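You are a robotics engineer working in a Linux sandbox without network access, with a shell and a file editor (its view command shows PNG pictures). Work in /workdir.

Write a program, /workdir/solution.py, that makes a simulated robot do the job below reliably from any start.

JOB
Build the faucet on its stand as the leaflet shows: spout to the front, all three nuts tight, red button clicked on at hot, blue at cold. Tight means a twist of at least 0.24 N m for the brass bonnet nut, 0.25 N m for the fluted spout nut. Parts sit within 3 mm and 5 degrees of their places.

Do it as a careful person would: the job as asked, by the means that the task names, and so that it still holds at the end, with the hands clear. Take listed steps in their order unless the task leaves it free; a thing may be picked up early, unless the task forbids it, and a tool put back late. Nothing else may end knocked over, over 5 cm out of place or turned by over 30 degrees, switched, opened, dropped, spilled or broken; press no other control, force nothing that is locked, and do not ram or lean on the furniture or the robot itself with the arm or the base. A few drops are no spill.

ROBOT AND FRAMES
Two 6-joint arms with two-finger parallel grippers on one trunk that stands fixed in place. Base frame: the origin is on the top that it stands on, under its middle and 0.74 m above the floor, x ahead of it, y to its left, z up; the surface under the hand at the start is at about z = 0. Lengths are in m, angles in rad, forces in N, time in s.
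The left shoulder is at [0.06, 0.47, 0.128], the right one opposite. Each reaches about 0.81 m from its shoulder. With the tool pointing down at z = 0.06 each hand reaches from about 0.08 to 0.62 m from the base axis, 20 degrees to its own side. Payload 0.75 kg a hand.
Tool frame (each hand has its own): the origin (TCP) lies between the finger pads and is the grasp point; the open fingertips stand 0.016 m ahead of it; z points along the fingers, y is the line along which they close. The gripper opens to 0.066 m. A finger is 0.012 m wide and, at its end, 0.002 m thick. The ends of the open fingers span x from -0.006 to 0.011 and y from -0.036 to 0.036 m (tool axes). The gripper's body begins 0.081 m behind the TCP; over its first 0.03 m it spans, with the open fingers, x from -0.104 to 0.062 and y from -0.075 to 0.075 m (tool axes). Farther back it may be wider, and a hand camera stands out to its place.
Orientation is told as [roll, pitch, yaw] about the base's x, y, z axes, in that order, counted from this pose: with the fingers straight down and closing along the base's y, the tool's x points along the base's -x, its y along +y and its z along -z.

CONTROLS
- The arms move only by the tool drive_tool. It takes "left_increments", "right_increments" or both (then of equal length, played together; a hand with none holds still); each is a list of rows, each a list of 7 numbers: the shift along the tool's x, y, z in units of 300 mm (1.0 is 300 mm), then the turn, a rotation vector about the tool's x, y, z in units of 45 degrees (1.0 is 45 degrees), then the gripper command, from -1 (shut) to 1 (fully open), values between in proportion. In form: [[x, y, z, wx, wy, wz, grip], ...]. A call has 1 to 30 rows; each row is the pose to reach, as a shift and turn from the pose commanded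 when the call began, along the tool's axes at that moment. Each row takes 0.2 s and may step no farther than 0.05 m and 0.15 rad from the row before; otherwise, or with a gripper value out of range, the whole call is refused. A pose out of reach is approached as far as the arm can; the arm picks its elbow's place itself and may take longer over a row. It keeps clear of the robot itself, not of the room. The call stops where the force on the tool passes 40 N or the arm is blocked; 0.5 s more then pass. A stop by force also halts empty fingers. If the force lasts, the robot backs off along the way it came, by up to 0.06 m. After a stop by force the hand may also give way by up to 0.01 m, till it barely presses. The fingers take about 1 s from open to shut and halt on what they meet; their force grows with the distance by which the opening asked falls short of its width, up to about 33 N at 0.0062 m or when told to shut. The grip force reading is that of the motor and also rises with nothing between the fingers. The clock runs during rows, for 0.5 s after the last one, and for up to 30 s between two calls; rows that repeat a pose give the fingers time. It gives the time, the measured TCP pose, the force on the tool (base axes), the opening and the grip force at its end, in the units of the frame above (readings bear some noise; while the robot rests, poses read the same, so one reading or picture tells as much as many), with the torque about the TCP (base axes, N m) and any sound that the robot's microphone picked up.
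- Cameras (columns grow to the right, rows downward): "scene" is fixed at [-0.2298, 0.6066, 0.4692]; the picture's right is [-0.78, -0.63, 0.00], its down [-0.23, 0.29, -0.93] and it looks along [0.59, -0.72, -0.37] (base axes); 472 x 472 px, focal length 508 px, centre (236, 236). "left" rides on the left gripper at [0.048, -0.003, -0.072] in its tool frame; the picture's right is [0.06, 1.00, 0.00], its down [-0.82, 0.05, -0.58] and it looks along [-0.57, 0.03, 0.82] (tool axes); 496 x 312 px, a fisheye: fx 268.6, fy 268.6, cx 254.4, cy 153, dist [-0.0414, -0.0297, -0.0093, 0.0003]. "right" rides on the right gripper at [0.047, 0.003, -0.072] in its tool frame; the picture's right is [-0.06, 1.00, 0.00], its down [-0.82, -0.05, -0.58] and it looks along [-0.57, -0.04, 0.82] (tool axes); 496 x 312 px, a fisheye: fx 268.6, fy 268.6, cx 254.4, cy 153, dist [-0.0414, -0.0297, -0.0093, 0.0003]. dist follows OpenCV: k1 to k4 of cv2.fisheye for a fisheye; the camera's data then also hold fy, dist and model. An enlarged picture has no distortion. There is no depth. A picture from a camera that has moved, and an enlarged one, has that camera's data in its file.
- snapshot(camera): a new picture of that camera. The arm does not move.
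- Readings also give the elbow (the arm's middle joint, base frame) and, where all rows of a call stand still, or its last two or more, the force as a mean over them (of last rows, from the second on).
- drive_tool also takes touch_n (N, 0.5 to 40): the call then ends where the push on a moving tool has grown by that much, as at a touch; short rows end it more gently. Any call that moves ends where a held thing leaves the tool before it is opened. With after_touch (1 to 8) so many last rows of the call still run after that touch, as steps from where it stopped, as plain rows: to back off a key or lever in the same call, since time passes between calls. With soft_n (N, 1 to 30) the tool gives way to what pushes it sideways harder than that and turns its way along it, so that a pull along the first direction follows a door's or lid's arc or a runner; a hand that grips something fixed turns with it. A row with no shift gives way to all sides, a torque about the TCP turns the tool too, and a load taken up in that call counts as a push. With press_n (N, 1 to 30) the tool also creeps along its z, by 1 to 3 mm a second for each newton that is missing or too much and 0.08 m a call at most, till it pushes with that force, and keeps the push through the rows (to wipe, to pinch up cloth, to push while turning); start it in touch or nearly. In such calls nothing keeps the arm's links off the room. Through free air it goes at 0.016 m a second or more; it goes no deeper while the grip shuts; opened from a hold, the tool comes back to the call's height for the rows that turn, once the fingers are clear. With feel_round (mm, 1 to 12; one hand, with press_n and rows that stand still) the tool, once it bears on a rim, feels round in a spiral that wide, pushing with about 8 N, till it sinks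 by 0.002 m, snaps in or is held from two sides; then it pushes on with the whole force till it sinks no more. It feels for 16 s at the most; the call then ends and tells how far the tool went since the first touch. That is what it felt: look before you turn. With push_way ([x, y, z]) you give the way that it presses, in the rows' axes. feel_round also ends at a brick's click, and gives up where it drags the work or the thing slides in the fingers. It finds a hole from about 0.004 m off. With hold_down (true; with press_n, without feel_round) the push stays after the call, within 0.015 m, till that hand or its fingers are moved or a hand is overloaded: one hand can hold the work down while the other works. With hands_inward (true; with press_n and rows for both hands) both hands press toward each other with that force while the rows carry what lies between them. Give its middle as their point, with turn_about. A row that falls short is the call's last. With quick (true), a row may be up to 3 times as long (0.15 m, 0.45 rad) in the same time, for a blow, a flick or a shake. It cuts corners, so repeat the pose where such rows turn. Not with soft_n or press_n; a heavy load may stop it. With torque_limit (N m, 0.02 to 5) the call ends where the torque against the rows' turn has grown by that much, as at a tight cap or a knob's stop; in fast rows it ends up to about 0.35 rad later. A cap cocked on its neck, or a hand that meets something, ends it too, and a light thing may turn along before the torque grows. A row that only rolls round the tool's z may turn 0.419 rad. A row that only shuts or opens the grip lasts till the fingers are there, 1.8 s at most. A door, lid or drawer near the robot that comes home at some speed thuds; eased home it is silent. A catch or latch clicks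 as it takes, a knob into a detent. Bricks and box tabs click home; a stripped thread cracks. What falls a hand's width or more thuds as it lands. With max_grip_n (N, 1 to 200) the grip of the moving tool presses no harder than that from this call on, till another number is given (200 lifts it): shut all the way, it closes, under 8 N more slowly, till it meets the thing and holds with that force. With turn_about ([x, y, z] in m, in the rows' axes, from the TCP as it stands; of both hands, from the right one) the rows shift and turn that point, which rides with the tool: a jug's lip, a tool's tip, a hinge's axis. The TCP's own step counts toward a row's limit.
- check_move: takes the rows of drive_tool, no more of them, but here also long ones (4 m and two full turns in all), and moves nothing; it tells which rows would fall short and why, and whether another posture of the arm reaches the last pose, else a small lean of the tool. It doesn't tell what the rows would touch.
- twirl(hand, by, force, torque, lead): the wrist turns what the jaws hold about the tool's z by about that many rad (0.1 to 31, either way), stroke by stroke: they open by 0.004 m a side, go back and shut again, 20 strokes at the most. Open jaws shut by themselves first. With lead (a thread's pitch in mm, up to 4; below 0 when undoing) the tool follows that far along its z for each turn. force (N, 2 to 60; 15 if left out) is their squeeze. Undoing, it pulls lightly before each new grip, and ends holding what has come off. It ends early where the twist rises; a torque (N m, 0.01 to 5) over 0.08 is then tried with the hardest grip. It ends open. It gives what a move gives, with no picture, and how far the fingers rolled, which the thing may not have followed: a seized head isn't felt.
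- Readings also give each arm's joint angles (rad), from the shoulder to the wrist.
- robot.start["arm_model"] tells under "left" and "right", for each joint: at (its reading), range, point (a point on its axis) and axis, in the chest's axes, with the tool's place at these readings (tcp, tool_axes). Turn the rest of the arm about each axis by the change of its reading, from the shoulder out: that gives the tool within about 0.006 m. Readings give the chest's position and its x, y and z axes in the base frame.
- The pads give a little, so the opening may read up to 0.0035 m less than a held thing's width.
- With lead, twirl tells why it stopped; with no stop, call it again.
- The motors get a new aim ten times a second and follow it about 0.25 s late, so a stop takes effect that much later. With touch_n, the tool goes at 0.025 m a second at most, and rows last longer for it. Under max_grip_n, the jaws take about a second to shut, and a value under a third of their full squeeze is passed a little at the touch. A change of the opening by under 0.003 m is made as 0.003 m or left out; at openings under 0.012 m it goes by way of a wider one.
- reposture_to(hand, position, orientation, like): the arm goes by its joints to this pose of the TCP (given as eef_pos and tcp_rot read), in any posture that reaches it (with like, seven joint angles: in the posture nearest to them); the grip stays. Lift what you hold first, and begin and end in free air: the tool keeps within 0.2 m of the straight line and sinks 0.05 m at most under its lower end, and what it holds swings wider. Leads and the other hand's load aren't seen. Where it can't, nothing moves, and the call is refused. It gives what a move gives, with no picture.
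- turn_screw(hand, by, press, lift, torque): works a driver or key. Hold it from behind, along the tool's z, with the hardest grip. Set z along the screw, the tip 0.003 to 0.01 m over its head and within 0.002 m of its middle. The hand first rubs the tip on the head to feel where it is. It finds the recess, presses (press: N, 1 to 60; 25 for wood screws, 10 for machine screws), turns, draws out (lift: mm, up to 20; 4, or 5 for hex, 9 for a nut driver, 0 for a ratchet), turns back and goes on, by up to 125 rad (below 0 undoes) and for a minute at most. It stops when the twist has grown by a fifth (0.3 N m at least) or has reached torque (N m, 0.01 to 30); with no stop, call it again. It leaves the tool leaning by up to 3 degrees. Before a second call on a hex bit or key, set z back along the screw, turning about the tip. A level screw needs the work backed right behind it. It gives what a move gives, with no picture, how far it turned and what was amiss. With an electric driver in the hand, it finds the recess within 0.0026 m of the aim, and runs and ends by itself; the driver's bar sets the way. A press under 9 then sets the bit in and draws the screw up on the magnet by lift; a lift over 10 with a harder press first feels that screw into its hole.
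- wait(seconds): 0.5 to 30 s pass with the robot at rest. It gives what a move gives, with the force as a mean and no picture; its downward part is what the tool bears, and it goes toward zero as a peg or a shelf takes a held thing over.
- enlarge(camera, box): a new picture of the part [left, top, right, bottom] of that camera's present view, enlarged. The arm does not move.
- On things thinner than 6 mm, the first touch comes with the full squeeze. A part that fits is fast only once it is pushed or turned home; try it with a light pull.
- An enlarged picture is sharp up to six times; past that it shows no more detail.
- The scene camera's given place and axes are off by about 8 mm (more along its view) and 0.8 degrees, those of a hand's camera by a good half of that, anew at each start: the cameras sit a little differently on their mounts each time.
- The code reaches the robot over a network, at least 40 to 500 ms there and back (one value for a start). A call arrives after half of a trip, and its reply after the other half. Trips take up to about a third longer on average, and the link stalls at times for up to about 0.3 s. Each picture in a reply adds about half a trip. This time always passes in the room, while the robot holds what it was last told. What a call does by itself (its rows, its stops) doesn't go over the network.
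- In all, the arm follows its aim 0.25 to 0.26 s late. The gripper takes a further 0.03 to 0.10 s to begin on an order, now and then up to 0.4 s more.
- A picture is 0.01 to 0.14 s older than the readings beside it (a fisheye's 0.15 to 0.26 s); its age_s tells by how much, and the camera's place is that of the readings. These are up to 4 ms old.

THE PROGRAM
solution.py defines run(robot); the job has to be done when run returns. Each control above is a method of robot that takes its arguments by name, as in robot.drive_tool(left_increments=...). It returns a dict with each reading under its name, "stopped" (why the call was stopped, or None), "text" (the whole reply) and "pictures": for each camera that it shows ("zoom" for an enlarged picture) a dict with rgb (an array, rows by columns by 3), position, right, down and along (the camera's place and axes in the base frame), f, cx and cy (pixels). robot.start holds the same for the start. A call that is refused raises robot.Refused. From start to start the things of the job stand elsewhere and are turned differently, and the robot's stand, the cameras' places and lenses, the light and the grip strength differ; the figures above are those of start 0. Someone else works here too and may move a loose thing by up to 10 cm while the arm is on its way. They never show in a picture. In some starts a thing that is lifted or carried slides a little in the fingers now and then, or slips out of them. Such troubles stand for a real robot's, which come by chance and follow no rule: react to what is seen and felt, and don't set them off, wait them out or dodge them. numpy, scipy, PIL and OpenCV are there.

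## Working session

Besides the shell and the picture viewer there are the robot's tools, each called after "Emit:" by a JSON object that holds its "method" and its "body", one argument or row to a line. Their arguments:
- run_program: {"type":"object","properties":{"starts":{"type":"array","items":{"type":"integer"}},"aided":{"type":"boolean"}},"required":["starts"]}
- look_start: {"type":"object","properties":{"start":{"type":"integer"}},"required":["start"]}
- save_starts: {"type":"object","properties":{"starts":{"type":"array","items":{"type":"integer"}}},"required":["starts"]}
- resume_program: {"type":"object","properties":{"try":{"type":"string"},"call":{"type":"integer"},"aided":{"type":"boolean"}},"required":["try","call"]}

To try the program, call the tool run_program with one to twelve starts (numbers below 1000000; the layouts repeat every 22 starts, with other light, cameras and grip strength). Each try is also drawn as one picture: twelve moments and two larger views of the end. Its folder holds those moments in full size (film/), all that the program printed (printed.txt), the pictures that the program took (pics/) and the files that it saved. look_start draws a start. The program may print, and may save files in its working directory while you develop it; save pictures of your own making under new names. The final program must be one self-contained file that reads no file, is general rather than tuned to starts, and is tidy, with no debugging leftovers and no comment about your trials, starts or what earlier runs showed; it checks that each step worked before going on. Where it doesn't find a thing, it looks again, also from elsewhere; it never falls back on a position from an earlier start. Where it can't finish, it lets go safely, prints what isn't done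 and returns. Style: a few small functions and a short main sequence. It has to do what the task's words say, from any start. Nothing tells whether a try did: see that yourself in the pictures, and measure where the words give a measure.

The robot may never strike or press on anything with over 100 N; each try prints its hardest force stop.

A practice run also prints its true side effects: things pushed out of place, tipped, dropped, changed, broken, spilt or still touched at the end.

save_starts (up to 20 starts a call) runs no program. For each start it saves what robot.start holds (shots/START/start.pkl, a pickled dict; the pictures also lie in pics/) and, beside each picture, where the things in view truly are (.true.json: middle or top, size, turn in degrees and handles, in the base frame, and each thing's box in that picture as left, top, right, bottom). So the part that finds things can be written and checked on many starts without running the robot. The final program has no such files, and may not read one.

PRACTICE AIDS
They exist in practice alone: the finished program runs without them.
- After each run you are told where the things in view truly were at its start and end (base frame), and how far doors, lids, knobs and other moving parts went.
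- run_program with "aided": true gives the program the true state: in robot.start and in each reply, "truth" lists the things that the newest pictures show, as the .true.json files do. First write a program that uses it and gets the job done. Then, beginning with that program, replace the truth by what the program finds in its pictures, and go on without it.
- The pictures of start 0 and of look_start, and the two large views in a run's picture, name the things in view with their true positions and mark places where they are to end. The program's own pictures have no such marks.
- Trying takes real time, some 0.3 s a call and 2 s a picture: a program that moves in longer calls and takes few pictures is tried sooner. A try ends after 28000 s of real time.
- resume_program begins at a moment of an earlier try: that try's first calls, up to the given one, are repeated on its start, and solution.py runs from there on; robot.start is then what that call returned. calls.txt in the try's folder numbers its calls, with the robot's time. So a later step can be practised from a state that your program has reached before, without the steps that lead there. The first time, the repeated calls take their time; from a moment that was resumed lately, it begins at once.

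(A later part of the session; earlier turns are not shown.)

```bash
cd /workdir && ./lg 048_start2 190 | grep -vE 'found|tips|plan' | tail -n +12
```

```text
 held deck plate k016 (-0.2 -1.5 124.5 y-0 t0.8) moved [0.4 -0. 0. -0.3 -0.8 0.2] c 0.63 TRUE d[-0.7 0.4 -0.5] z123 y0 t1
 over [-0.2 -1. 80.5 0. -0.1 0.3] headroom 86
 sink 4 76.0/-1 73.2/3 70.0/4 .. 4.3/2 1.9/4 -0.0/3 -0.4/9 -0.7/17 [1.2 0. ] [2.9 3.8]
 set deck plate k017 (0.0 -0.0 50.4 y0 t1.0) moved [0. -0. 7.9 0.4 0.9 0. ] c 0.40 TRUE d[0.9 0. -8.4] z42 y0 t0
== STEP 1 cartridge y=-102 call 118 t=246
 pre cartridge k018 (-42.7 -195.4 12.0 y0 t0.0) moved [-0.7 0.6 -0. -0. -0. 0. ] c 0.40 TRUE d[-0.3 0.4 0. ] z12 y0 t0
 reach [-0.6 0.3 0.5 0. 0.1 0.1] [1.9 0.8 5.6]
 shut [-0.1 0.2 -0.1] w 6.6 f 30.4
 held cartridge k019 (-0.4 -99.8 82.3 y15 t0.1) moved [-0.3 -0.1 0. -0. -0. 0. ] c 0.34 TRUE d[-0.6 -0.2 -0.3] z82 y15 t0
 over [0.2 -0.5 20.1 -0.5 -0.1 -0.2] headroom 25
 sink 4 16.9/5 13.4/5 11.6/11 11.0/11 9.1/10 8.3/15 [0.2 0.1] [0.8 0.8]
 wiggle 1.2 [0.3 -0. 8.1]
 sink 32 7.9/11 7.1/16 4.5/16 1.9/15 -1.1/15 -4.1/17 [0.3 0. ] [2.3 1.4]
 sink 32 14.0/5 10.8/4 8.4/4 .. -0.1/12 -0.6/24 -0.7/26 -0.7/31 -0.8/38 [0.7 0.1] [6.2 3.6]
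 home True
 set cartridge k020 (0.0 -101.6 53.1 y15 t0.0) moved [0. -0. 1.1 0. 0. -0. ] c 0.37 TRUE d[1. 0.6 -1.1] z52 y15 t0
== STEP 2 cartridge y=102 call 169 t=322
 pre cartridge k021 (-42.9 194.5 12.0 y-0 t0.0) moved [1.1 0.5 -0. 0. -0. 0. ] c 0.41 TRUE d[-0.1 0.5 0. ] z12 y0 t0
 reach [-0.1 -0.3 0.7 0. 0.1 0.3] [1.6 -1.8 4. ]
 shut [-0.5 -0.4 -0.6] w 6.6 f 29.5
 held cartridge k022 (-0.5 101.2 88.6 y-15 t0.2) moved [0. 0.7 0. 0. 0. -0. ] c 0.24 TRUE d[0.5 -0.3 -0.6] z88 y-15 t0
 over [-0.5 -0. 14.1 0.2 0.2 -0. ] headroom 25
 sink 4 13.6/4 8.6/12 8.5/14 [0.1 -0.6] [4.2 -6.1]
 wiggle 1.2 [0. -0.7 8.3]
 sink 32 8.3/14 8.3/14 8.2/15 4.4/11 1.2/17 -3.5/19 [-0.3 -0. ] [4.9 -7.1]
 #215 drive_tool: stopped in row 2 (left hand): the force on the tool passed its limit at 40 N (the readings are from after the stop); the commanded pose is now the measured one
 sink 32 15.7/4 12.6/4 7.3/3 .. 1.3/17 0.7/18 -1.1/19 -1.1/20 -1.1/28 [0.1 -0.5] [9.4 -11.8]
 home True
 set cartridge k023 (-0.0 101.6 50.4 y-15 t0.0) moved [-0. -0. -1.6 0. -0. -0. ] c 0.42 TRUE d[-0. 0.4 1.6] z52 y-15 t0
== STEP 3 gasket y=102 call 220 t=404
 pre gasket k024 (-43.0 250.5 20.4 y-0 t0.0) moved [1. -1.5 0. -0. -0. -0. ] c 0.31 TRUE d[-0. 1.5 0.3] z20 y0 t0
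 reach [0.1 -0.7 0.1 -0.2 0. -0.1] [-1.5 0.7 2.7]
 shut [0. -0.6 -0.3] w 24.0 f 29.9
 held gasket k025 (-2.4 101.6 129.2 y-15 t0.3) moved [-0.1 0.2 -0. 0. 0. 0. ] c 0.20 TRUE d[0.4 -0.6 -0.4] z128 y-15 t0
 over [-0.6 0.4 40.4 0.2 0. 0.1] headroom 45
 sink 4 37.2/-2 35.5/5 35.1/10 34.0/13 [0.4 -0.4] [10.1 -11.8]
 wiggle 1.2 [0.5 -0.4 33.7]
 sink 24 33.7/10 33.6/5 33.6/6 .. 8.5/14 3.6/15 1.0/12 -1.9/14 -5.2/14 [-0.3 -0.4] [2.7 -5.8]
 sink 32 15.7/-2 13.7/1 13.3/2 .. -0.1/13 -0.2/21 -0.2/21 -0.3/27 -0.3/26 [-0.9 -0.1] [-10.7 11.8]
 home True
 set gasket k026 (0.0 101.6 78.6 y-15 t0.0) moved [0. 0. -0. -0. 0. -0.] c 0.27 TRUE d[1. 0.4 -0.8] z78 y-15 t0
== STEP 4 gasket y=-102 call 276 t=487
 pre gasket k027 (-42.7 -252.7 20.4 y-0 t0.0) moved [1.3 -0.7 0. -0. -0. -0. ] c 0.41 TRUE d[-0.3 0.7 0.3] z20 y0 t0
 reach [-0.4 1.1 0.5 -0.1 0.1 0.2] [1.7 1.4 4.7]
 shut [-0.4 1.2 -0.5] w 24.0 f 29.8
 held gasket k028 (-0.8 -101.0 130.7 y45 t0.2) moved [-0.1 -0.2 -0. -0. 0. -0. ] c 0.22 TRUE d[-0.2 0. -1. ] z130 y45 t0
 over [0.3 0.3 40.1 -0. -0.1 0.1] headroom 45
 sink 4 35.9/4 34.3/11 33.8/12 32.2/13 31.7/14 [0.9 0.8] [3.3 2.2]
 wiggle 1.2 [0. 0.3 31.2]
 sink 24 31.0/11 30.9/11 27.9/15 .. 7.8/17 4.8/17 2.0/15 -0.7/15 -3.7/16 [0.5 0.4] [3.6 2.2]
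 sink 32 9.9/4 6.1/6 3.9/14 .. 1.0/15 -0.1/21 -0.1/19 -0.2/28 -0.2/32 [0.8 0.5] [2.4 2. ]
 home True
 set gasket k029 (0.0 -101.6 81.8 y45 t0.0) moved [0. -0. 3.2 0. -0. 0. ] c 0.29 TRUE d[1. 0.6 -4.1] z78 y45 t0
== STEP 5 bonnet nut y=-102 call 333 t=574
 pre bonnet nut k030 (-37.2 -315.4 12.0 y0 t0.0) moved [0.8 0.6 -0. -0. 0. 0.1] c 0.24 TRUE d[0.2 0.4 0. ] z12 y0 t0
 reach [0.1 0.6 0.2 0.1 0. -0.1] [0.9 1. 6.5]
 shut [-0.3 0.7 -0.6] w 30.9 f 30.4
 held bonnet nut k031 (0.0 -101.7 130.2 y45 t0.3) moved [-0.5 -0.5 -0. -0. 0. -0. ] c 0.30 TRUE d[1. 0.7 -1.2] z129 y45 t0
 over [-0.2 -0.1 55.7 -0.3 0. 0. ] headroom 61
 sink 4 53.2/5 50.3/4 46.2/5 .. 6.7/5 4.0/5 0.9/8 0.8/16 0.8/21 [0.1 -0.1] [2.5 2.5]
 stroke (0.8 -103.3 89.0 h-75 l0) w 30.9 [4.2 3.6 -3.4]
 stroke (0.7 -104.7 86.3 h-75 l0) w 30.9 [11.9 8.9 2.1]
 stroke (0.5 -103.7 84.6 h-75 l0) w 30.9 [11.7 8.2 -0.4]
 stroke (0.6 -103.9 83.2 h-75 l0) w 30.9 [5.7 4. 0. ]
 stroke (0.7 -105.2 82.2 h-75 l0) w 30.9 [12.1 8. 0.2]
 stroke (0.5 -105.2 83.0 h-75 l0) w 30.9 [11.3 9.5 2.5]
 turned 20 lag 34 Mz 0.52
 stroke (-2.3 -100.9 84.6 h147 l0) w 30.9 [-10.9 -9.2 1.6]
 set bonnet nut k032 (0.0 -101.6 63.6 y148 t0.0) moved [0. -0. 0.6 0. 0. 1.1] c 0.25 TRUE d[-0. -0.4 -0.6] z63 y27 t0
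== STEP 6 bonnet nut y=102 call 497 t=937
 pre bonnet nut k033 (-40.3 321.8 12.0 y14 t0.0) moved [1.7 -0.2 0. 0. -0. -5.7] c 0.25 TRUE d[-0.7 0.2 -0. ] z12 y134 t0
 reach [0.1 -1.4 -0.2 -0.3 0.2 0. ] [0.9 -1.7 5.4]
 shut [1.4 0.1 -0.2] w 31.2 f 30.4
 held bonnet nut k034 (-0.6 101.9 127.0 y-60 t0.8) moved [-0.4 0.7 0. 0. -0. -0.1] c 0.23 TRUE d[-0.4 0.2 -0. ] z127 y60 t1
 over [0.3 0.5 54.6 0.6 -0. 0.1] headroom 61
 sink 4 48.4/5 38.9/3 32.8/2 .. 8.3/4 5.2/4 0.5/4 0.4/12 0.4/6 [-0.8 -0.7] [-7.3 10.7]
 stroke (-3.3 101.8 91.1 h-180 l0) w 30.9 [13.8 -19.7 5.4]
 stroke (-4.0 101.8 89.5 h-179 l0) w 30.9 [12.6 -18.2 6.4]
 stroke (-4.0 101.8 86.9 h-180 l0) w 30.9 [11.1 -16.4 4.7]
 stroke (-4.4 102.1 85.1 h-180 l0) w 30.9 [-3.7 2.5 -0.1]
 stroke (-3.1 102.0 82.5 h-179 l0) w 30.9 [4.5 -8.8 0.2]
 stroke (-3.4 102.0 82.6 h-179 l0) w 30.9 [4.3 -10.6 -0.4]
 #652 drive_tool: stopped in row 5 (left hand): the force on the tool passed its limit at 40 N (the readings are from after the stop); the commanded pose is now the measured one
```

```bash
cd /workdir && ls && wc -l src/* dev.py && cat mk.sh && cat src/a_geometry.py
```

```text
D.pkl
__pycache__
an1.py
ba.py
ba2.py
base.py
dev.py
e1.py
e2.py
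e3.py
e4.py
e5.py
e6.py
ex.py
fnd.py
kin.py
km.pkl
km.py
km2.py
lagan.py
lagan2.py
lagan3.py
lagan4.py
lagan5.py
lagan6.py
lg
lib.py
mk.sh
mont.py
ov.py
ovl.py
pics
plot.py
prof.py
r.py
runs
sh.sh
shots
side.py
solution.py
src
st.py
start0
t1.py
t2.py
t3.py
t4.py
tr
v
  276 src/a_geometry.py
  129 src/b_shapes.py
  268 src/c_hand.py
   90 src/d_parts.py
  146 src/e_scene.py
  179 src/f_bench.py
  169 src/g_skills.py
  105 src/h_steps.py
   92 dev.py
 1454 total
#!/bin/bash
# usage: mk.sh [experiment.py]   dev build;  mk.sh final  strips the lines marked #D
cd /workdir; cat src/[a-z]_*.py dev.py > lib.py
if [ "$1" = final ]; then cat src/[a-z]_*.py | grep -v '#D$' > solution.py; else cat lib.py "$@" > solution.py; fi; python3 -m py_compile solution.py
"""Builds the faucet on its stand with two arms, guided by the hand cameras and by touch."""
from dataclasses import dataclass, replace
from functools import lru_cache

import cv2
import numpy as np
from scipy.ndimage import gaussian_filter1d
from scipy.optimize import linprog
from scipy.spatial.transform import Rotation

cv2.setNumThreads(1)
MM, DEGREE = 0.001, np.pi / 180
BACK, LEFT, UP = np.eye(3)


class Trouble(Exception):
    """A step did not work out."""


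# ---------------------------------------------------------------- poses

def turn(vector):
    return cv2.Rodrigues(np.asarray(vector, float))[0]


def pose(position=(0, 0, 0), rotation=np.eye(3)):
    matrix = np.eye(4)
    matrix[:3, :3], matrix[:3, 3] = rotation, position
    return matrix


def nudged(matrix, step):
    """The pose shifted by step[:3] and turned by step[3:] about its own origin."""
    return pose(matrix[:3, 3] + step[:3], turn(step[3:]) @ matrix[:3, :3])


def gap(a, b):
    """The step that nudges pose a into pose b."""
    return np.r_[b[:3, 3] - a[:3, 3], Rotation.from_matrix(b[:3, :3] @ a[:3, :3].T).as_rotvec()]


def raised(matrix, height):
    return pose(matrix[:3, 3] + height * UP, matrix[:3, :3])


def placed(matrix, points):
    return points @ matrix[:3, :3].T + matrix[:3, 3]


def pointing(yaw, lean=0.0):
    """Tool axes with the camera facing along yaw and the fingers leaning out that way."""
    return turn(yaw * UP) @ turn([0, -lean, 0]) @ np.diag([-1.0, 1.0, -1.0])


def upright(x, y, z, yaw=0.0):
    return pose((x, y, z), turn(yaw * UP))


def bearing(vector):
    return np.arctan2(vector[1], vector[0])


def wrapped(angle, period=2 * np.pi):
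    return (angle + period / 2) % period - period / 2


def tilt(matrix):
    """The angle between a pose's z axis and the vertical."""
    return np.arccos(np.clip(matrix[2, 2], -1, 1))


def lattice(reach, step, *axes):
    """Shifts along the axes, up to reach either way."""
    ticks = np.arange(-round(reach / step), round(reach / step) + 1) * step
    return np.stack(np.meshgrid(*[ticks] * len(axes)), -1).reshape(-1, len(axes)) @ np.array(axes, float)


def invert(matrix):
    return pose(-matrix[:3, 3] @ matrix[:3, :3], matrix[:3, :3].T)


def spread(*deviations):
    """A covariance from standard deviations."""
    return np.diag(np.hstack(deviations) ** 2.0)


def unit(vectors):
    return vectors / (np.linalg.norm(vectors, axis=-1, keepdims=True) + 1e-12)


def slopes(function, size, step=1e-5):
    """Value and Jacobian of a vector function at zero."""
    value = function(np.zeros(size))
    return value, np.stack([(function(e * step) - value) / step for e in np.eye(size)], -1)


# ---------------------------------------------------------------- pictures

def camera_pose(picture):
    axes = np.array([picture['right'], picture['down'], picture['along']]).T
    return pose(picture['position'], Rotation.from_matrix(axes).as_matrix())


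class View:
    """An undistorted picture with its camera's pose in the kit's frame."""

    def __init__(self, picture, camera, fingers=()):
        self.rgb = picture['rgb'].astype(np.float32)
        self.f, self.centre = picture['f'], np.array([picture['cx'], picture['cy']]) - 0.5
        self.camera, self.grains = camera, {}
        self.clear = np.zeros(self.rgb.shape[:2], np.uint8)
        self.clear[3:-3, 3:-3] = 1
        for corners in fingers:
            hull = cv2.convexHull(self.pixels(corners, np.eye(4)).round().astype(np.int32))
            cv2.fillConvexPoly(self.clear, hull, 0)

    @property
    def eye(self):
        return self.camera[:3, 3]

    def pixels(self, points, camera=None):
        camera = self.camera if camera is None else camera
        local = (points - camera[:3, 3]) @ camera[:3, :3]
        return np.clip(self.centre + self.f * local[..., :2] / np.maximum(local[..., 2:], 1e-4), -2e4, 2e4)

    def colours(self, pixels):
        return cv2.remap(self.rgb, pixels.astype(np.float32), None, cv2.INTER_LINEAR, borderMode=cv2.BORDER_REPLICATE)

    def shows(self, pixels):
        x, y = np.clip(pixels.round().astype(int), 0, np.array(self.clear.shape[::-1]) - 1).T
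        return self.clear[y, x].T > 0

    def trace(self, points, along, camera=None):
        """An outline's pixels and its normals there."""
        at = self.pixels(points, camera)
        run = unit(self.pixels(points + 1e-5 * along, camera) - at)
        return at, run[..., ::-1] * [-1, 1]

    def grain(self, blur):
        """How clearly an edge runs through each pixel, as a vector at twice its normal's angle."""
        if blur not in self.grains:
            smooth = cv2.GaussianBlur(self.rgb, None, 0.7)
            dx, dy = (cv2.Sobel(smooth, -1, *order, scale=1 / 8) for order in ((1, 0), (0, 1)))
            grain = np.dstack([(dx * dx - dy * dy).sum(2), 2 * (dx * dy).sum(2)]) * self.clear[..., None]
            grain /= (dx * dx + dy * dy).sum(2, keepdims=True) + 40
            self.grains[blur] = np.dstack([cv2.GaussianBlur(grain, None, blur), self.clear])
        return self.grains[blur]

    def agreement(self, points, along, shifts, slack):
        """For each shift of an outline: how much of it runs along edges (within about slack), and how much is in view."""
        middle, axes = shifts.mean(0), self.camera[:3, :3]
        _, normal = self.trace(points + middle, along)
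        a, b = (shifts @ axes).astype(np.float32), ((points - self.eye) @ axes).astype(np.float32)
        scale = np.float32(self.f) / np.maximum(a[:, 2:] + b[:, 2], np.float32(MM))
        x, y = ((a[:, k:k + 1] + b[:, k]) * scale + np.float32(self.centre[k]) for k in (0, 1))
        blur = max(0.6, round(2 * slack * float(np.median(scale[0]))) / 2)
        weights = np.zeros((len(points), 3, 2), np.float32)
        weights[:, 0, 0], weights[:, 1, 0], weights[:, 2, 1] = normal[:, 0] ** 2 - normal[:, 1] ** 2, 2 * normal.prod(1), 1
        grain = cv2.remap(self.grain(blur), x, y, cv2.INTER_LINEAR)
        return (grain.reshape(len(shifts), -1) @ weights.reshape(-1, 2)).T / len(points)

    def edges(self, at, normal, tint, reach):
        """How far along each normal the strongest edge lies, and its strength.

        An outline runs anticlockwise round what it bounds; tint weighs the colours so that this is
        the brighter side, or is zero where any change of colour will do.
        """
        offsets = np.arange(-np.ceil(reach.max()) - 2, np.ceil(reach.max()) + 2.1, 0.5)
        across = at[:, None] + offsets[:, None] * normal[:, None]
        change = -2 * gaussian_filter1d(self.colours(across), 1.6, axis=1, order=1)
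        score = np.where(tint.any(1)[:, None], (change * tint[:, None]).sum(2), np.linalg.norm(change, axis=2))
        peaks = (score >= np.roll(score, 1, 1)) & (score > np.roll(score, -1, 1)) & (abs(offsets) <= reach[:, None])
        merit = np.where(peaks & self.shows(across), score * np.exp(-(offsets / reach[:, None]) ** 2), 0)
        best, rows = np.clip(merit.argmax(1), 1, len(offsets) - 2), np.arange(len(at))
        before, peak, after = (score[rows, best + k] for k in (-1, 0, 1))
        offset = offsets[best] + np.clip(0.25 * (before - after) / np.minimum(before - 2 * peak + after, -1e-6), -0.5, 0.5)
        return offset, np.where(merit[rows, best] > 0, peak, 0)


def fit(view, outline, camera_at, doubt, step=None, farthest=45):
    """Lays an outline onto the view's edges.

    camera_at(step) is the camera's pose in the outline's frame, and doubt the covariance of step.
    Gives the step, the information that the edges hold about it, and the share of them that fit.
    """
    prior, step = np.linalg.inv(doubt), np.zeros(len(doubt)) if step is None else step
    for narrowing in (1, 1, 0.6, 0.35, 0.2, 0.1, 0.05, 0):
        camera = camera_at(step)
        lines = outline(camera[:3, 3])
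        seen = view.shows(view.pixels(lines[0], camera))
        if seen.sum() < 15:
            return 0 * step, 0 * doubt, 0.0
        points, along, tint = (column[seen] for column in lines)
        at, normal = view.trace(points, along, camera)
        _, jacobian = slopes(lambda more: (view.pixels(points, camera_at(step + more)) * normal).sum(1), len(step))
        reach = 2 + np.minimum(3 * np.sqrt(((jacobian @ doubt) * jacobian).sum(1)), farthest) * narrowing
        offset, strength = view.edges(at, normal, tint, reach)
        more = 0 * step
        for _ in range(8):
            trust = 3 * (strength > 7) / (1 + (3 * (jacobian @ more - offset) / reach) ** 2) ** 2
            information = (jacobian.T * trust) @ jacobian
            more = np.linalg.solve(information + prior, (jacobian.T * trust) @ offset - prior @ step)
        step = step + more
    return step, information, np.mean((strength > 7) & (abs(offset) < 0.8))


def segments(corners, spacing):
    """Points and direction along each stretch of a broken line."""
    for a, b in zip(corners, corners[1:]):
        count = int(np.linalg.norm(b - a) / spacing) + 1
        yield a + (np.arange(count)[:, None] + 0.5) / count * (b - a), unit(b - a)


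def joined(lines):
    """Points, directions and tints of several lines as one outline."""
    return [np.vstack([np.broadcast_to(line[k], line[0].shape) for line in lines]).astype(float) for k in range(3)]


# ---------------------------------------------------------------- the board and the stand
# The kit's frame: origin on the bench under the middle of the stand, x to the back, y toward HOT.

BOARD_TOP, STAND_TOP = 12 * MM, 42.5 * MM
BOARD = np.array([-87.4, 177.3, -350, 350]) * MM
STAND = np.array([-55.05, 55.05, -150.1, 150.1]) * MM
HOT, MIDDLE, COLD = 101.6 * MM, 0.0, -101.6 * MM
STAND_BEVEL = 2.5 * MM
LABELS = ((np.array([-51.7, -33.3, 76.5, 126.8]) * MM, STAND_TOP, (1, -1, 0)),
          (np.array([-51.7, -33.3, -126.8, -76.5]) * MM, STAND_TOP, (-1, 0, 1)),
          (np.array([-87.3, -63.5, -325.5, -205.2]) * MM, BOARD_TOP, (-0.3, 0.3, 1)))


def sides(rectangle, height):
    """Points, direction and outward normal of each side of a level rectangle."""
    x0, x1, y0, y1 = rectangle
    corners = np.c_[[x0, x1, x1, x0, x0], [y0, y0, y1, y1, y0], [height] * 5]
    return [(points, along, np.cross(along, UP)) for points, along in segments(corners, 4 * MM)]


def kit_outline(eye):
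    """The edges of board, stand and labels as seen from the eye: points, directions and tints."""
    lines = []
    for points, along, out in sides(BOARD, BOARD_TOP):
        lines.append((points * [1, 1, (eye - points[0]) @ out < 0], along, (1, 0, -1)))
    for points, along, out in sides(STAND, STAND_TOP):
        beyond, above = (eye - points[0]) @ out, eye[2] - STAND_TOP
        if beyond < 0:
            lines.append((points + STAND_BEVEL * (unit(out * above - UP * beyond) - out - UP), along, (-1, 0, 1)))
    lines += [(points, along, tint) for rectangle, height, tint in LABELS for points, along, _ in sides(rectangle, height)]
    return joined(lines)


def overhead(view, xs, ys, height):
    """The picture laid out on a level plane, and where it shows that plane."""
    pixels = view.pixels(np.stack(np.broadcast_arrays(xs[:, None], ys[None], height), -1))
    return view.colours(pixels), view.shows(pixels)


def find_kit(view):
    """The kit's rough pose in the frame of the view's camera pose, by the look of the stand; or None."""
    cell = 4 * MM
    xs, ys = np.arange(0, 0.7, cell), np.arange(-0.5, 0.5, cell)
    rgb, shown = overhead(view, xs, ys, STAND_TOP)
    chroma = np.dstack([rgb[..., 0] - rgb[..., 2], rgb[..., 0] - rgb[..., 1]]) / (rgb.sum(2, keepdims=True) + 30)
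    chroma = (chroma * shown[..., None]).astype(np.float32)
    grid = np.stack(np.meshgrid(*[np.arange(-45, 46) * cell] * 2, indexing='ij'), -1)
    best = (0.45, None)
    for yaw in np.radians(np.arange(-180, 180, 4)):
        x, y = (grid @ turn(yaw * UP)[:2, :2]).transpose(2, 0, 1)
        pattern = np.zeros((*x.shape, 2), np.float32)
        for (x0, x1, y0, y1), colour in ((BOARD * 2, (-0.15, -0.08)), (BOARD, (0.2, 0.08)), (STAND, (0, 0)),
                                         (LABELS[0][0], (0.3, 0.3)), (LABELS[1][0], (-0.3, -0.1))):
            pattern[(x0 < x) & (x < x1) & (y0 < y) & (y < y1)] = colour
        _, score, _, (column, row) = cv2.minMaxLoc(cv2.matchTemplate(chroma, pattern, cv2.TM_CCOEFF_NORMED))
        if score > best[0]:
            best = (score, pose((xs[row + 45], ys[column + 45], 0), turn(yaw * UP)))
    return best[1]
```

```bash
cd /workdir && cat src/b_shapes.py src/c_hand.py
```

```text
# ---------------------------------------------------------------- the parts' shapes

def circle(radius, height, count=6):
    angles = np.arange(count) * 2 * np.pi / count
    return np.c_[radius * np.cos(angles), radius * np.sin(angles), np.full(count, height)]


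class Solid:
    """A solid of revolution. Its profile (r, z in mm) runs outward, up, and back in; frame places its axis.

    Smooth corners of the profile show only against the background, plain ones not at all.
    """

    def __init__(self, *profile, frame=np.eye(4), smooth=(), plain=()):
        self.profile, self.frame, self.smooth, self.plain = np.array(profile) * MM, frame, smooth, plain
        self.normals = unit(np.roll(self.profile, -1, 0) - self.profile)[:, ::-1] * [1, -1]
        self.section = np.zeros((400, 200), np.uint8)
        cv2.fillPoly(self.section, [(np.array(profile) * 4).round().astype(np.int32) + [0, 1]], 1)
        self.section[:, 1:] = cv2.erode(self.section, np.ones((3, 3), np.uint8))[:, 1:]

    def holds(self, points):
        x, y, z = np.moveaxis(placed(invert(self.frame), points) * (4 / MM), -1, 0)
        return self.section[np.clip(z + 1.5, 0, 399).astype(int), np.minimum(np.hypot(x, y) + 0.5, 199).astype(int)] > 0

    def skin(self):
        """Points all over its surface."""
        profile = np.vstack([self.profile, *(points for points, _ in segments(self.profile, 3 * MM))])
        return placed(self.frame, np.vstack([circle(r, z, int(r / (0.4 * MM)) + 1) for r, z in profile]))

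    def lines(self, eye, spacing):
        """Its rims and flanks as seen from the eye."""
        eye = placed(invert(self.frame), eye)
        distance, lines = max(np.hypot(*eye[:2]), MM), []
        for k, (r, z) in enumerate(self.profile):
            if r == 0 or k in self.plain:
                continue
            out = circle(1, 0, int(2 * np.pi * r / spacing))
            before, after = (nr * (out @ eye - r) + nz * (eye[2] - z) > 0 for nr, nz in self.normals[[k - 1, k]])
            out = out[(before != after) | (before & (k not in self.smooth))]
            lines.append((out * r + z * UP, np.cross(UP, out)))
            (nr, nz), (r1, z1) = self.normals[k], self.profile[(k + 1) % len(self.profile)]
            cosine = (r - nz * (eye[2] - z) / nr) / distance if nr > 0.05 else 1
            for angle in (bearing(eye) + sign * np.arccos(cosine) for sign in (1, -1) if abs(cosine) < 1):
                out = np.array([np.cos(angle), np.sin(angle), 0])
                lines += segments([out * r + z * UP, out * r1 + z1 * UP], spacing)
        return [(placed(self.frame, points), along @ self.frame[:3, :3].T, 0) for points, along in lines]


class Shape:
    """Solids, broken lines and unseen bulk (mm), with the origin in the middle of the part's foot."""

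    def __init__(self, *solids, wires=(), bulk=()):
        self.solids, self.wires = solids, [np.array(wire) * MM for wire in wires]
        self.cloud = np.vstack([*(solid.skin() for solid in solids), *self.wires, np.reshape(bulk, (-1, 3)) * MM])
        self.size = np.linalg.norm(self.cloud, axis=1).max()
        self.round = len(solids) == 1 and not wires

    def outline(self, eye, spacing=1.2 * MM):
        lines = [(points, along, 0) for wire in self.wires for points, along in segments(wire, spacing)]
        lines = joined(lines + [line for solid in self.solids for line in solid.lines(eye, spacing)])
        rays = lines[0][:, None] + unit(eye - lines[0])[:, None] * np.geomspace(0.7 * MM, 60 * MM, 24)[:, None]
        hidden = np.any([solid.holds(rays).any(1) for solid in self.solids], 0)
        return [column[~hidden] for column in lines]


def match(view, shape, place, shifts, turns, slack=0.5 * MM):
    """The shape's pose that suits the view best, within the shifts and turns from place, and how clearly it shows there."""
    def clarity(at, shifts):
        points, along, _ = shape.outline(placed(invert(at), view.eye))
        agreeing, seen = view.agreement(placed(at, points), along @ at[:3, :3].T, shifts, slack)
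        return agreeing / np.maximum(seen, 0.3)

    scores = np.array([clarity(nudged(place, np.r_[0, 0, 0, vector]), shifts) - 0.05 * np.linalg.norm(vector) for vector in turns])
    best_turn, best_shift = np.unravel_index(scores.argmax(), scores.shape)
    place = nudged(place, np.r_[shifts[best_shift], turns[best_turn]])
    pixels = view.f * slack / np.linalg.norm(place[:3, 3] - view.eye)
    doubt = spread([0.01 * MM] * 3, [0.02 if shape.size > 0.1 else 1e-4] * 3)
    doubt[:3, :3] += shifts.T @ shifts / len(shifts)
    doubt[3:, 3:] += turns.T @ turns / len(turns)
    step, _, _ = fit(view, shape.outline, lambda more: invert(nudged(place, more)) @ view.camera, doubt, farthest=2 * pixels + 1)
    place = nudged(place, step)
    return place, clarity(place, np.zeros((1, 3)))[0]


@lru_cache(None)
def rough_outline(shape, direction):
    return shape.outline(0.25 * unit(np.array(direction)), 2.2 * MM)[:2]


def hexagon(flats, height):
    return circle(flats / np.sqrt(3), height)[np.arange(7) % 6]


def arm_of_cross(k):
    frame = pose(11 * MM * UP, turn(k * np.pi / 2 * UP) @ turn([0, np.pi / 2, 0]))
    return Solid((0, 9), (4, 10), (3.5, 19), (6, 25), (6, 28), (3.5, 31), (0, 31), frame=frame, smooth=range(7))


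def rod(start, end, radius):
    """A round rod between two points (x, z)."""
    run = np.subtract(end, start)
    frame = pose(np.insert(start, 1, 0) * MM, turn([0, np.arctan2(*run), 0]))
    return Solid((0, 0), (radius, 0), (radius, np.hypot(*run)), (0, np.hypot(*run)), frame=frame, smooth=[1], plain=[2])


def hole_of_plate(y):
    return Solid((13.7, 11.5), (20, 11.5), (20, 14), (13.7, 14), frame=pose((0, y, 0)), plain=(0, 1, 2))


PLATE = Shape(*map(hole_of_plate, (HOT, MIDDLE, COLD)),
              bulk=[(x, y, z) for x in range(-28, 29, 2) for y in range(-130, 131, 2) for z in (0, 14) if np.hypot(x, max(abs(y) - 102, 0)) <= 28])
SIDE_POST = Shape(Solid((0, 0), (13, 0), (13, 28.5), (12, 31.5), (9.7, 31.5), (9.7, 2), (0, 2), smooth=[2]))
MIDDLE_POST = Shape(Solid((0, 0), (13, 0), (13, 73.7), (12, 76.7), (7.4, 76.7), (7.4, 52), (0, 52), smooth=[2]))
STEM = Shape(Solid((0, 0), (4, 0), (4, 17), (3, 20), (0, 20), smooth=[2], plain=[1]))
CARTRIDGE = Shape(Solid((0, 0), (9, 0), (9, 23), (12, 23), (12, 27), (4, 27), (4, 67), (3, 70), (0, 70), smooth=[6]))
GASKET = Shape(Solid((4.6, 0), (12.5, 0), (12.5, 2.5), (4.6, 2.5)))
BONNET = Shape(Solid((13, 0), (16, 0), (16, 20), (14.4, 22), (4.7, 22), (4.7, 18.5), (13, 18.5), plain=(0, 1, 2, 3, 6)),
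               wires=[hexagon(32, 0), hexagon(32, 20), hexagon(29.2, 22), *zip(hexagon(32, 0)[1:], hexagon(32, 20)[1:])])
DOME = Shape(Solid((0, 0), (26.3, 0), (26.3, 2), (24.2, 4), (23.8, 24), (22.7, 30), (19.5, 34.2), (15, 36.5), (4.9, 38), (4.9, 30), (0, 30),
                   smooth=(4, 5, 6, 7), plain=[9]))
HANDLE = Shape(Solid((4.3, 0), (10.5, 0), (10.5, 18), (8.8, 20), (4.3, 20)), *map(arm_of_cross, range(4)))
RING = Shape(Solid((13.5, 0), (19.5, 0), (19.5, 3.3), (18.8, 4), (13.5, 4), smooth=[2]))
DIVERTER = Shape(Solid((0, 0), (6.5, 0), (6.5, 9), (4, 9), (4, 18), (6.5, 18), (6.5, 35), (5.5, 36), (0, 36), smooth=[6]))
CAP = Shape(Solid((0, 0), (19.1, 0), (19.1, 20), (17.9, 23.3), (11, 28), (0, 29), smooth=(2, 4)))
BUTTON = Shape(Solid((0, 0), (10.4, 0), (10.4, 9.2), (9.8, 11.6), (0, 13.8), smooth=[2]))
HUB = Solid((13.7, 0), (20, 0), (20, 40), (18, 42), (13.7, 42), plain=[0])
SPOUT = Shape(HUB, rod((19, 20), (48, 22), 7.8), rod((48, 22), (132, 62), 7.8), rod((132, 62), (150, 61), 7.8), rod((160, 28), (160, 46), 10))


# ---------------------------------------------------------------- the arms

JOINTS = [0, 1, 3, 4, 5, 6]
OPEN = 66 * MM
WRIST, REACH = 0.2, 0.596
STIFFNESS = np.array([200, 200, 320, 90, 70, 14.0])
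PLAY = np.array([3, 17, 6.8, 2.5, 3, 3.3]) / 1000
# One finger, from its pad's face outward (tool axes): as two convex pieces, and the edge of its tip.
FINGER = np.array([[[-3.8, -0.4, 16.8], [7.6, -0.4, 16.8], [-3.8, 2.8, 16.8], [7.6, 2.8, 16.8],
                    [-11, -0.4, -25], [19, -0.4, -25], [-11, 22, -25], [19, 22, -25]],
                   [[-11, 2, -20], [19, 2, -20], [-11, 22, -20], [19, 22, -20],
                    [-14, 2, -58], [19, 2, -58], [-14, 50, -50], [19, 50, -45]]]) * MM
FINGERTIP = np.array([[7, 0, 16.3], [-3.2, 0, 16.3], [-6.7, 0, -5]]) * MM


@lru_cache(None)
def gripper(opening):
    """Points on the fingers, the gripper's body and the camera, in the tool's frame; the fingertips come first."""
    fingers = [(x, sign * (opening / MM / 2 + y), 16.5 - back) for back in range(0, 97, 6) for sign in (1, -1)
               for x in np.linspace(max(-4 - 0.17 * back, -14), min(8 + 0.27 * back, 19), 5)
               for y in np.linspace(0, min(2.8 + 0.46 * back, 42), 3)]
    body = [(x, y, z) for x in np.linspace(-104, 62, 15) for y in np.linspace(-75, 75, 13) for z in (-81, -115)]
    camera = [(x, y, z) for x in (32, 45, 58, 70) for y in (-22, -7, 7, 22) for z in (-60, -85)]
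    return np.array(fingers + body + camera) * MM


class Chain:
    """An arm's kinematics as the motors tell them, in the base frame."""

    def __init__(self, start, side):
        model, chest = start['arm_model'][side], pose(start['chest position'], np.array(start['chest axes']).T)
        self.zero, self.range = np.array(model['at'])[JOINTS], np.array(model['range'])[JOINTS]
        self.points = placed(chest, np.array(model['point'])[JOINTS])
        self.axes = unit(np.array(model['axis'])[JOINTS] @ chest[:3, :3].T)
        self.tool = chest @ pose(model['tcp'], Rotation.from_matrix(np.array(model['tool_axes']).T).as_matrix())

    def forward(self, angles):
        """The tool's pose and the Jacobian."""
        moved, points, axes = np.eye(4), [], []
        for point, axis, angle in zip(self.points, self.axes, angles - self.zero):
            points.append(placed(moved, point))
            axes.append(moved[:3, :3] @ axis)
            rotation = turn(axis * angle)
            moved = moved @ pose(point - rotation @ point, rotation)
        tool = moved @ self.tool
        return tool, np.vstack([np.cross(axes, tool[:3, 3] - np.array(points)).T, np.transpose(axes)])

    def inverse(self, goal, angles, forward=None):
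        """Joint angles for a pose, or None where it is out of reach."""
        for _ in range(40):
            tool, jacobian = (forward or self.forward)(angles)
            miss = gap(tool, goal)
            if abs(miss).max() < 2e-5:
                return angles if abs(angles[5]) < self.range[5, 1] else None
            step = np.linalg.solve(jacobian.T @ jacobian + 1e-6 * np.eye(6), jacobian.T @ miss)
            angles = angles + step * min(1, 0.4 / abs(step).max())
            angles = np.r_[np.clip(angles[:5], *self.range[:5].T), wrapped(angles[5])]
        return None


class Hand:
    """An arm with its gripper and camera. It works in the kit's frame and learns its own errors.

    The errors are: joint offsets (0-5), sag (6-7), the camera's mount (8-13), the base's place (14-17)
    and a rest (18-23) that holds only near where it was seen.
    """

    REST = np.array([0.7, 0.7, 0.7, 2, 2, 1.5]) * MM

    def __init__(self, robot, side):
        self.robot, self.side, self.chain = robot, side, Chain(robot.start, side)
        self.outward = 1 if side == 'left' else -1
        self.seat = self.mount = invert(self.chain.tool) @ camera_pose(robot.start['pictures'][side])
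        self.lens = robot.start['pictures'][side]
        self.kit = np.eye(4)
        self.errors = np.zeros(24)
        self.doubt = spread(0.03, 0.015, 0.015, 0.05, 0.02, 0.05, 0.03, 0.03, [0.004] * 3, [0.006] * 3,
                            0.03, 0.03, 0.002, 0.08, self.REST)
        self.angles = self.order = self.chain.zero
        self.bias, self.lessons = np.zeros(6), 0
        self.opening, self.load, self.snaps = OPEN, None, 0
        self.note(robot.start)

    # ---- where the hand is

    def camera(self, errors=None, angles=None):
        errors, angles = self.errors if errors is None else errors, self.angles if angles is None else angles
        forearm = 0.3 * np.cos(angles[1] + angles[2] - 1.37)
        sag = np.array([0, errors[6] * (0.306 * np.sin(angles[1] + 0.196) + forearm - 0.45), errors[7] * (forearm - 0.3), 0, 0, 0])
        tool = pose(errors[14:17], turn(errors[17] * UP)) @ invert(self.kit) @ self.chain.forward(angles + errors[:6] + sag)[0]
        return nudged(tool, errors[18:]) @ nudged(self.mount, errors[8:14])

    def true_forward(self, angles):
        axes = turn(self.errors[17] * UP) @ self.kit[:3, :3].T
        return self.camera(angles=angles) @ invert(self.seat), np.kron(np.eye(2), axes) @ self.chain.forward(angles)[1]

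    @property
    def tool(self):
        return self.true_forward(self.angles)[0]

    def angles_for(self, goal, near=None):
        return self.chain.inverse(goal, self.angles if near is None else near, self.true_forward)

    @property
    def shoulder(self):
        return placed(pose(self.errors[14:17], turn(self.errors[17] * UP)) @ invert(self.kit), self.chain.points[1])

    def arm(self, tool):
        """From the shoulder to the wrist, for a pose of the tool."""
        return placed(tool, -WRIST * UP) - self.shoulder

    def within_reach(self, tool):
        """The pose, drawn in toward the shoulder if need be."""
        arm = self.arm(tool)
        excess = np.hypot(*arm[:2]) - np.sqrt(REACH ** 2 - arm[2] ** 2)
        return pose(tool[:3, 3] - max(excess, 0) * unit(arm * [1, 1, 0]), tool[:3, :3])

    def above(self, goal):
        return self.tool[2, 3] - goal[2, 3]

    def note(self, reply):
        """Takes in the readings of a reply."""
        self.reply, side = reply, self.side
        self.width, self.force = reply[side + '_width'], np.array(reply[side + '_wrist_force'])
        rotation = Rotation.from_euler('xyz', reply[side + '_tcp_rot']).as_matrix() @ pointing(0)
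        self.arrive(pose(reply[side + '_eef_pos'], rotation), np.array(reply[side + '_joint angles'])[JOINTS])

    def arrive(self, tool, near):
        """Follows the hand to a read pose; the farther it went, the less of the local rest holds."""
        angles = self.chain.inverse(tool, near)
        angles = near if angles is None else angles
        keep = np.ones(24)
        keep[18:] = np.exp(-np.linalg.norm((angles - self.angles) * [1, 1, 0.6, 1, 0.6, 0.3]) / 0.6)
        self.errors = self.errors * keep
        self.doubt = self.doubt * np.outer(keep, keep) + np.diag(np.r_[np.zeros(18), self.REST ** 2] * (1 - keep ** 2))
        self.angles = angles

    # ---- seeing

    def fingers(self):
        """The fingers' pieces in the camera's frame."""
        to_camera = invert(self.seat)
        return [placed(to_camera, (piece + [0, self.width / 2, 0]) * [1, sign, 1]) for piece in FINGER for sign in (1, -1)]

    def picture(self, box, hidden=()):
        picture = self.robot.enlarge(camera=self.side, box=[float(edge) for edge in box])['pictures']['zoom']
        return View(picture, self.camera(), [*self.fingers(), *hidden])

    def close_up(self, points, margin=10 * MM):
        """An enlarged picture of the points, as far as they lie round the fingers."""
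        camera, lens = self.camera(), self.lens
        local = (points - camera[:3, 3]) @ camera[:3, :3]
        matrix = np.array([[lens['f'], 0, lens['cx']], [0, lens['fy'], lens['cy']], [0, 0, 1]])
        pixels = cv2.fisheye.projectPoints(local[None], np.zeros(3), np.zeros(3), matrix, np.array(lens['dist']))[0][0]
        margin *= lens['f'] / np.linalg.norm(local, axis=1).min()
        return self.picture([*np.clip(pixels.min(0) - margin, (100, 0), (370, 270)), *np.clip(pixels.max(0) + margin, (140, 40), (410, 310))])

    def locate(self):
        """Finds where the hand truly is from the kit's edges in a wide picture; returns that, or None if they did not show."""
        view = self.picture([60, 0, 450, 220], [placed(invert(self.seat), self.load.cloud())] if self.load else [])
        _, jacobian = slopes(lambda more: gap(view.camera, self.camera(self.errors + more)), 24)
        for widening in (1, 9, 50):
            rest = spread([0.2 * MM] * 3, [0.001] * 3) * widening
            doubt = jacobian @ self.doubt @ jacobian.T * widening + rest
            step, information, share = fit(view, kit_outline, lambda more: nudged(view.camera, more), doubt)
            if share > 0.4:
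                break
        else:
            log('  LOCATE FAILED %.2f' % share, keep(view, 'locate'))  #D
            return None
        if widening > 1 or np.linalg.norm(step[:3]) > 2.5 * MM or share < 0.55: log('   locate', widening, '%.2f' % share, mm(step))  #D
        self.doubt[18:, 18:] += rest
        doubt = jacobian @ self.doubt @ jacobian.T
        gain = self.doubt @ jacobian.T @ np.linalg.inv(doubt)
        self.doubt = self.doubt - gain @ (doubt - np.linalg.inv(np.linalg.inv(doubt) + information)) @ gain.T
        view.camera = nudged(view.camera, step)
        for _ in range(3):
            self.errors = self.errors + gain @ gap(self.camera(), view.camera)
        return view

    def find_fingertips(self):
        """How well the open fingertips show, and how the camera sits by that."""
        view, guess = self.picture([120, 20, 390, 290]), nudged(self.mount, self.errors[8:14])
        view.clear[3:-3, 3:-3] = 1
        tips = [(FINGERTIP[::sign] + [0, self.width / 2, 0]) * [1, sign, 1] for sign in (1, -1)]
        outline = joined([(points, along, -0.6) for tip in tips for points, along in segments(tip, 0.5 * MM)])
        step, _, share = fit(view, lambda eye: outline, lambda more: nudged(guess, more), spread([2.5 * MM] * 3, 0.001, 0.001, 0.007))
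        log('   tips %.2f' % share, mm(step))  #D
        return share, nudged(guess, step)

    # ---- moving

    def send(self, orders, **options):
        """Drives through joint orders; tells whether nothing stopped it."""
        queue = []
        for before, order in zip([self.order, *orders], orders):
            step = gap(self.chain.forward(before)[0], self.chain.forward(order)[0])
            count = int(max(np.linalg.norm(step[:3]) / 0.044, np.linalg.norm(step[3:]) / 0.14)) + 1
            queue += [before + (order - before) * (k + 1) / count for k in range(count)]
        for first in range(0, len(queue), 30):
            start, batch = invert(self.chain.forward(self.order)[0]), queue[first:first + 30]
            steps = [gap(np.eye(4), start @ self.chain.forward(order)[0]) for order in batch]
            rows = [[*map(float, step / ([0.3] * 3 + [np.pi / 4] * 3)), 2 * self.opening / OPEN - 1] for step in steps]
            self.note(self.robot.drive_tool(**{self.side + '_increments': rows}, **options))
            trace_call(self, batch)  #D
            self.order = batch[-1]
            self.snaps += 'snap' in self.reply['text'] or 'click' in self.reply['text']
            if self.reply['stopped']:
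                self.order, self.lessons = self.angles, 0
                return False
        return True

    def lead(self, angles, way=np.zeros(6), press=0):
        """How far the order has to run ahead of joints that turn that way while the hand presses down."""
        lever = self.chain.forward(angles)[1][2]
        lead = self.bias + way * PLAY - press * lever / STIFFNESS
        lead[1] += (lever[1] + 0.4) * (0.035 - 0.027 * way[1]) - 0.0057
        return lead

    def follow(self, path, press=None, way=np.zeros(6), **options):
        """Goes through joint angles. In free air (no press) it learns from how far it ends off."""
        orders, last = [], self.angles
        for angles in path:
            turning = abs(angles - last) > 5e-4
            way, last = np.where(turning, np.sign(angles - last), way), np.where(turning, angles, last)
            orders.append(np.clip(last + self.lead(last, way, press or 0), *self.chain.range.T))
        done = self.send([(self.order + orders[0]) / 2, *orders, orders[-1]], **options)
        if done and press is None:
            self.lessons += 1
            jacobian, gain = self.chain.forward(last)[1], np.maximum([0.25, 0.25, 0.6, 0.5, 0.5, 0.3], 1 / self.lessons)
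            self.bias = self.bias + np.linalg.solve(jacobian, gain * (jacobian @ (last - self.angles)))
        return done

    def path(self, goals, pace):
        """Joint angles along straight lines through the poses."""
        start, path = self.tool, [self.angles]
        for goal in goals:
            step = gap(start, goal)
            count = int(max(np.linalg.norm(step[:3]) / pace, np.linalg.norm(step[3:]) / 0.11)) + 1
            for k in range(count):
                path.append(self.angles_for(nudged(start, step * (k + 1) / count), path[-1]))
                if path[-1] is None:
                    raise Trouble('a place is out of reach')
            start = goal
        return path[1:]

    def move(self, *goals, pace=30 * MM, press=None):
        if not self.follow(self.path(goals, pace), press):
            raise Trouble(f'the {self.side} hand was stopped: {self.reply["stopped"]}')

    def check_stop(self):
        """A stop by force is no trouble while pressing; any other is."""
        if 'force' not in self.reply['stopped']:
            raise Trouble(f'the {self.side} hand was stopped: {self.reply["stopped"]}')

    def rise(self, height):
        self.move(self.within_reach(raised(self.tool, height)), pace=5 * MM, press=0)

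    def jaws(self, opening):
        self.opening = opening
        self.send([self.order])
        self.send([self.order] * 2)

    def downward(self):
        """The way that the joints turn when the hand sinks."""
        return np.clip(2 * np.linalg.solve(self.true_forward(self.angles)[1], [0, 0, -1, 0, 0, 0]), -1, 1)
```

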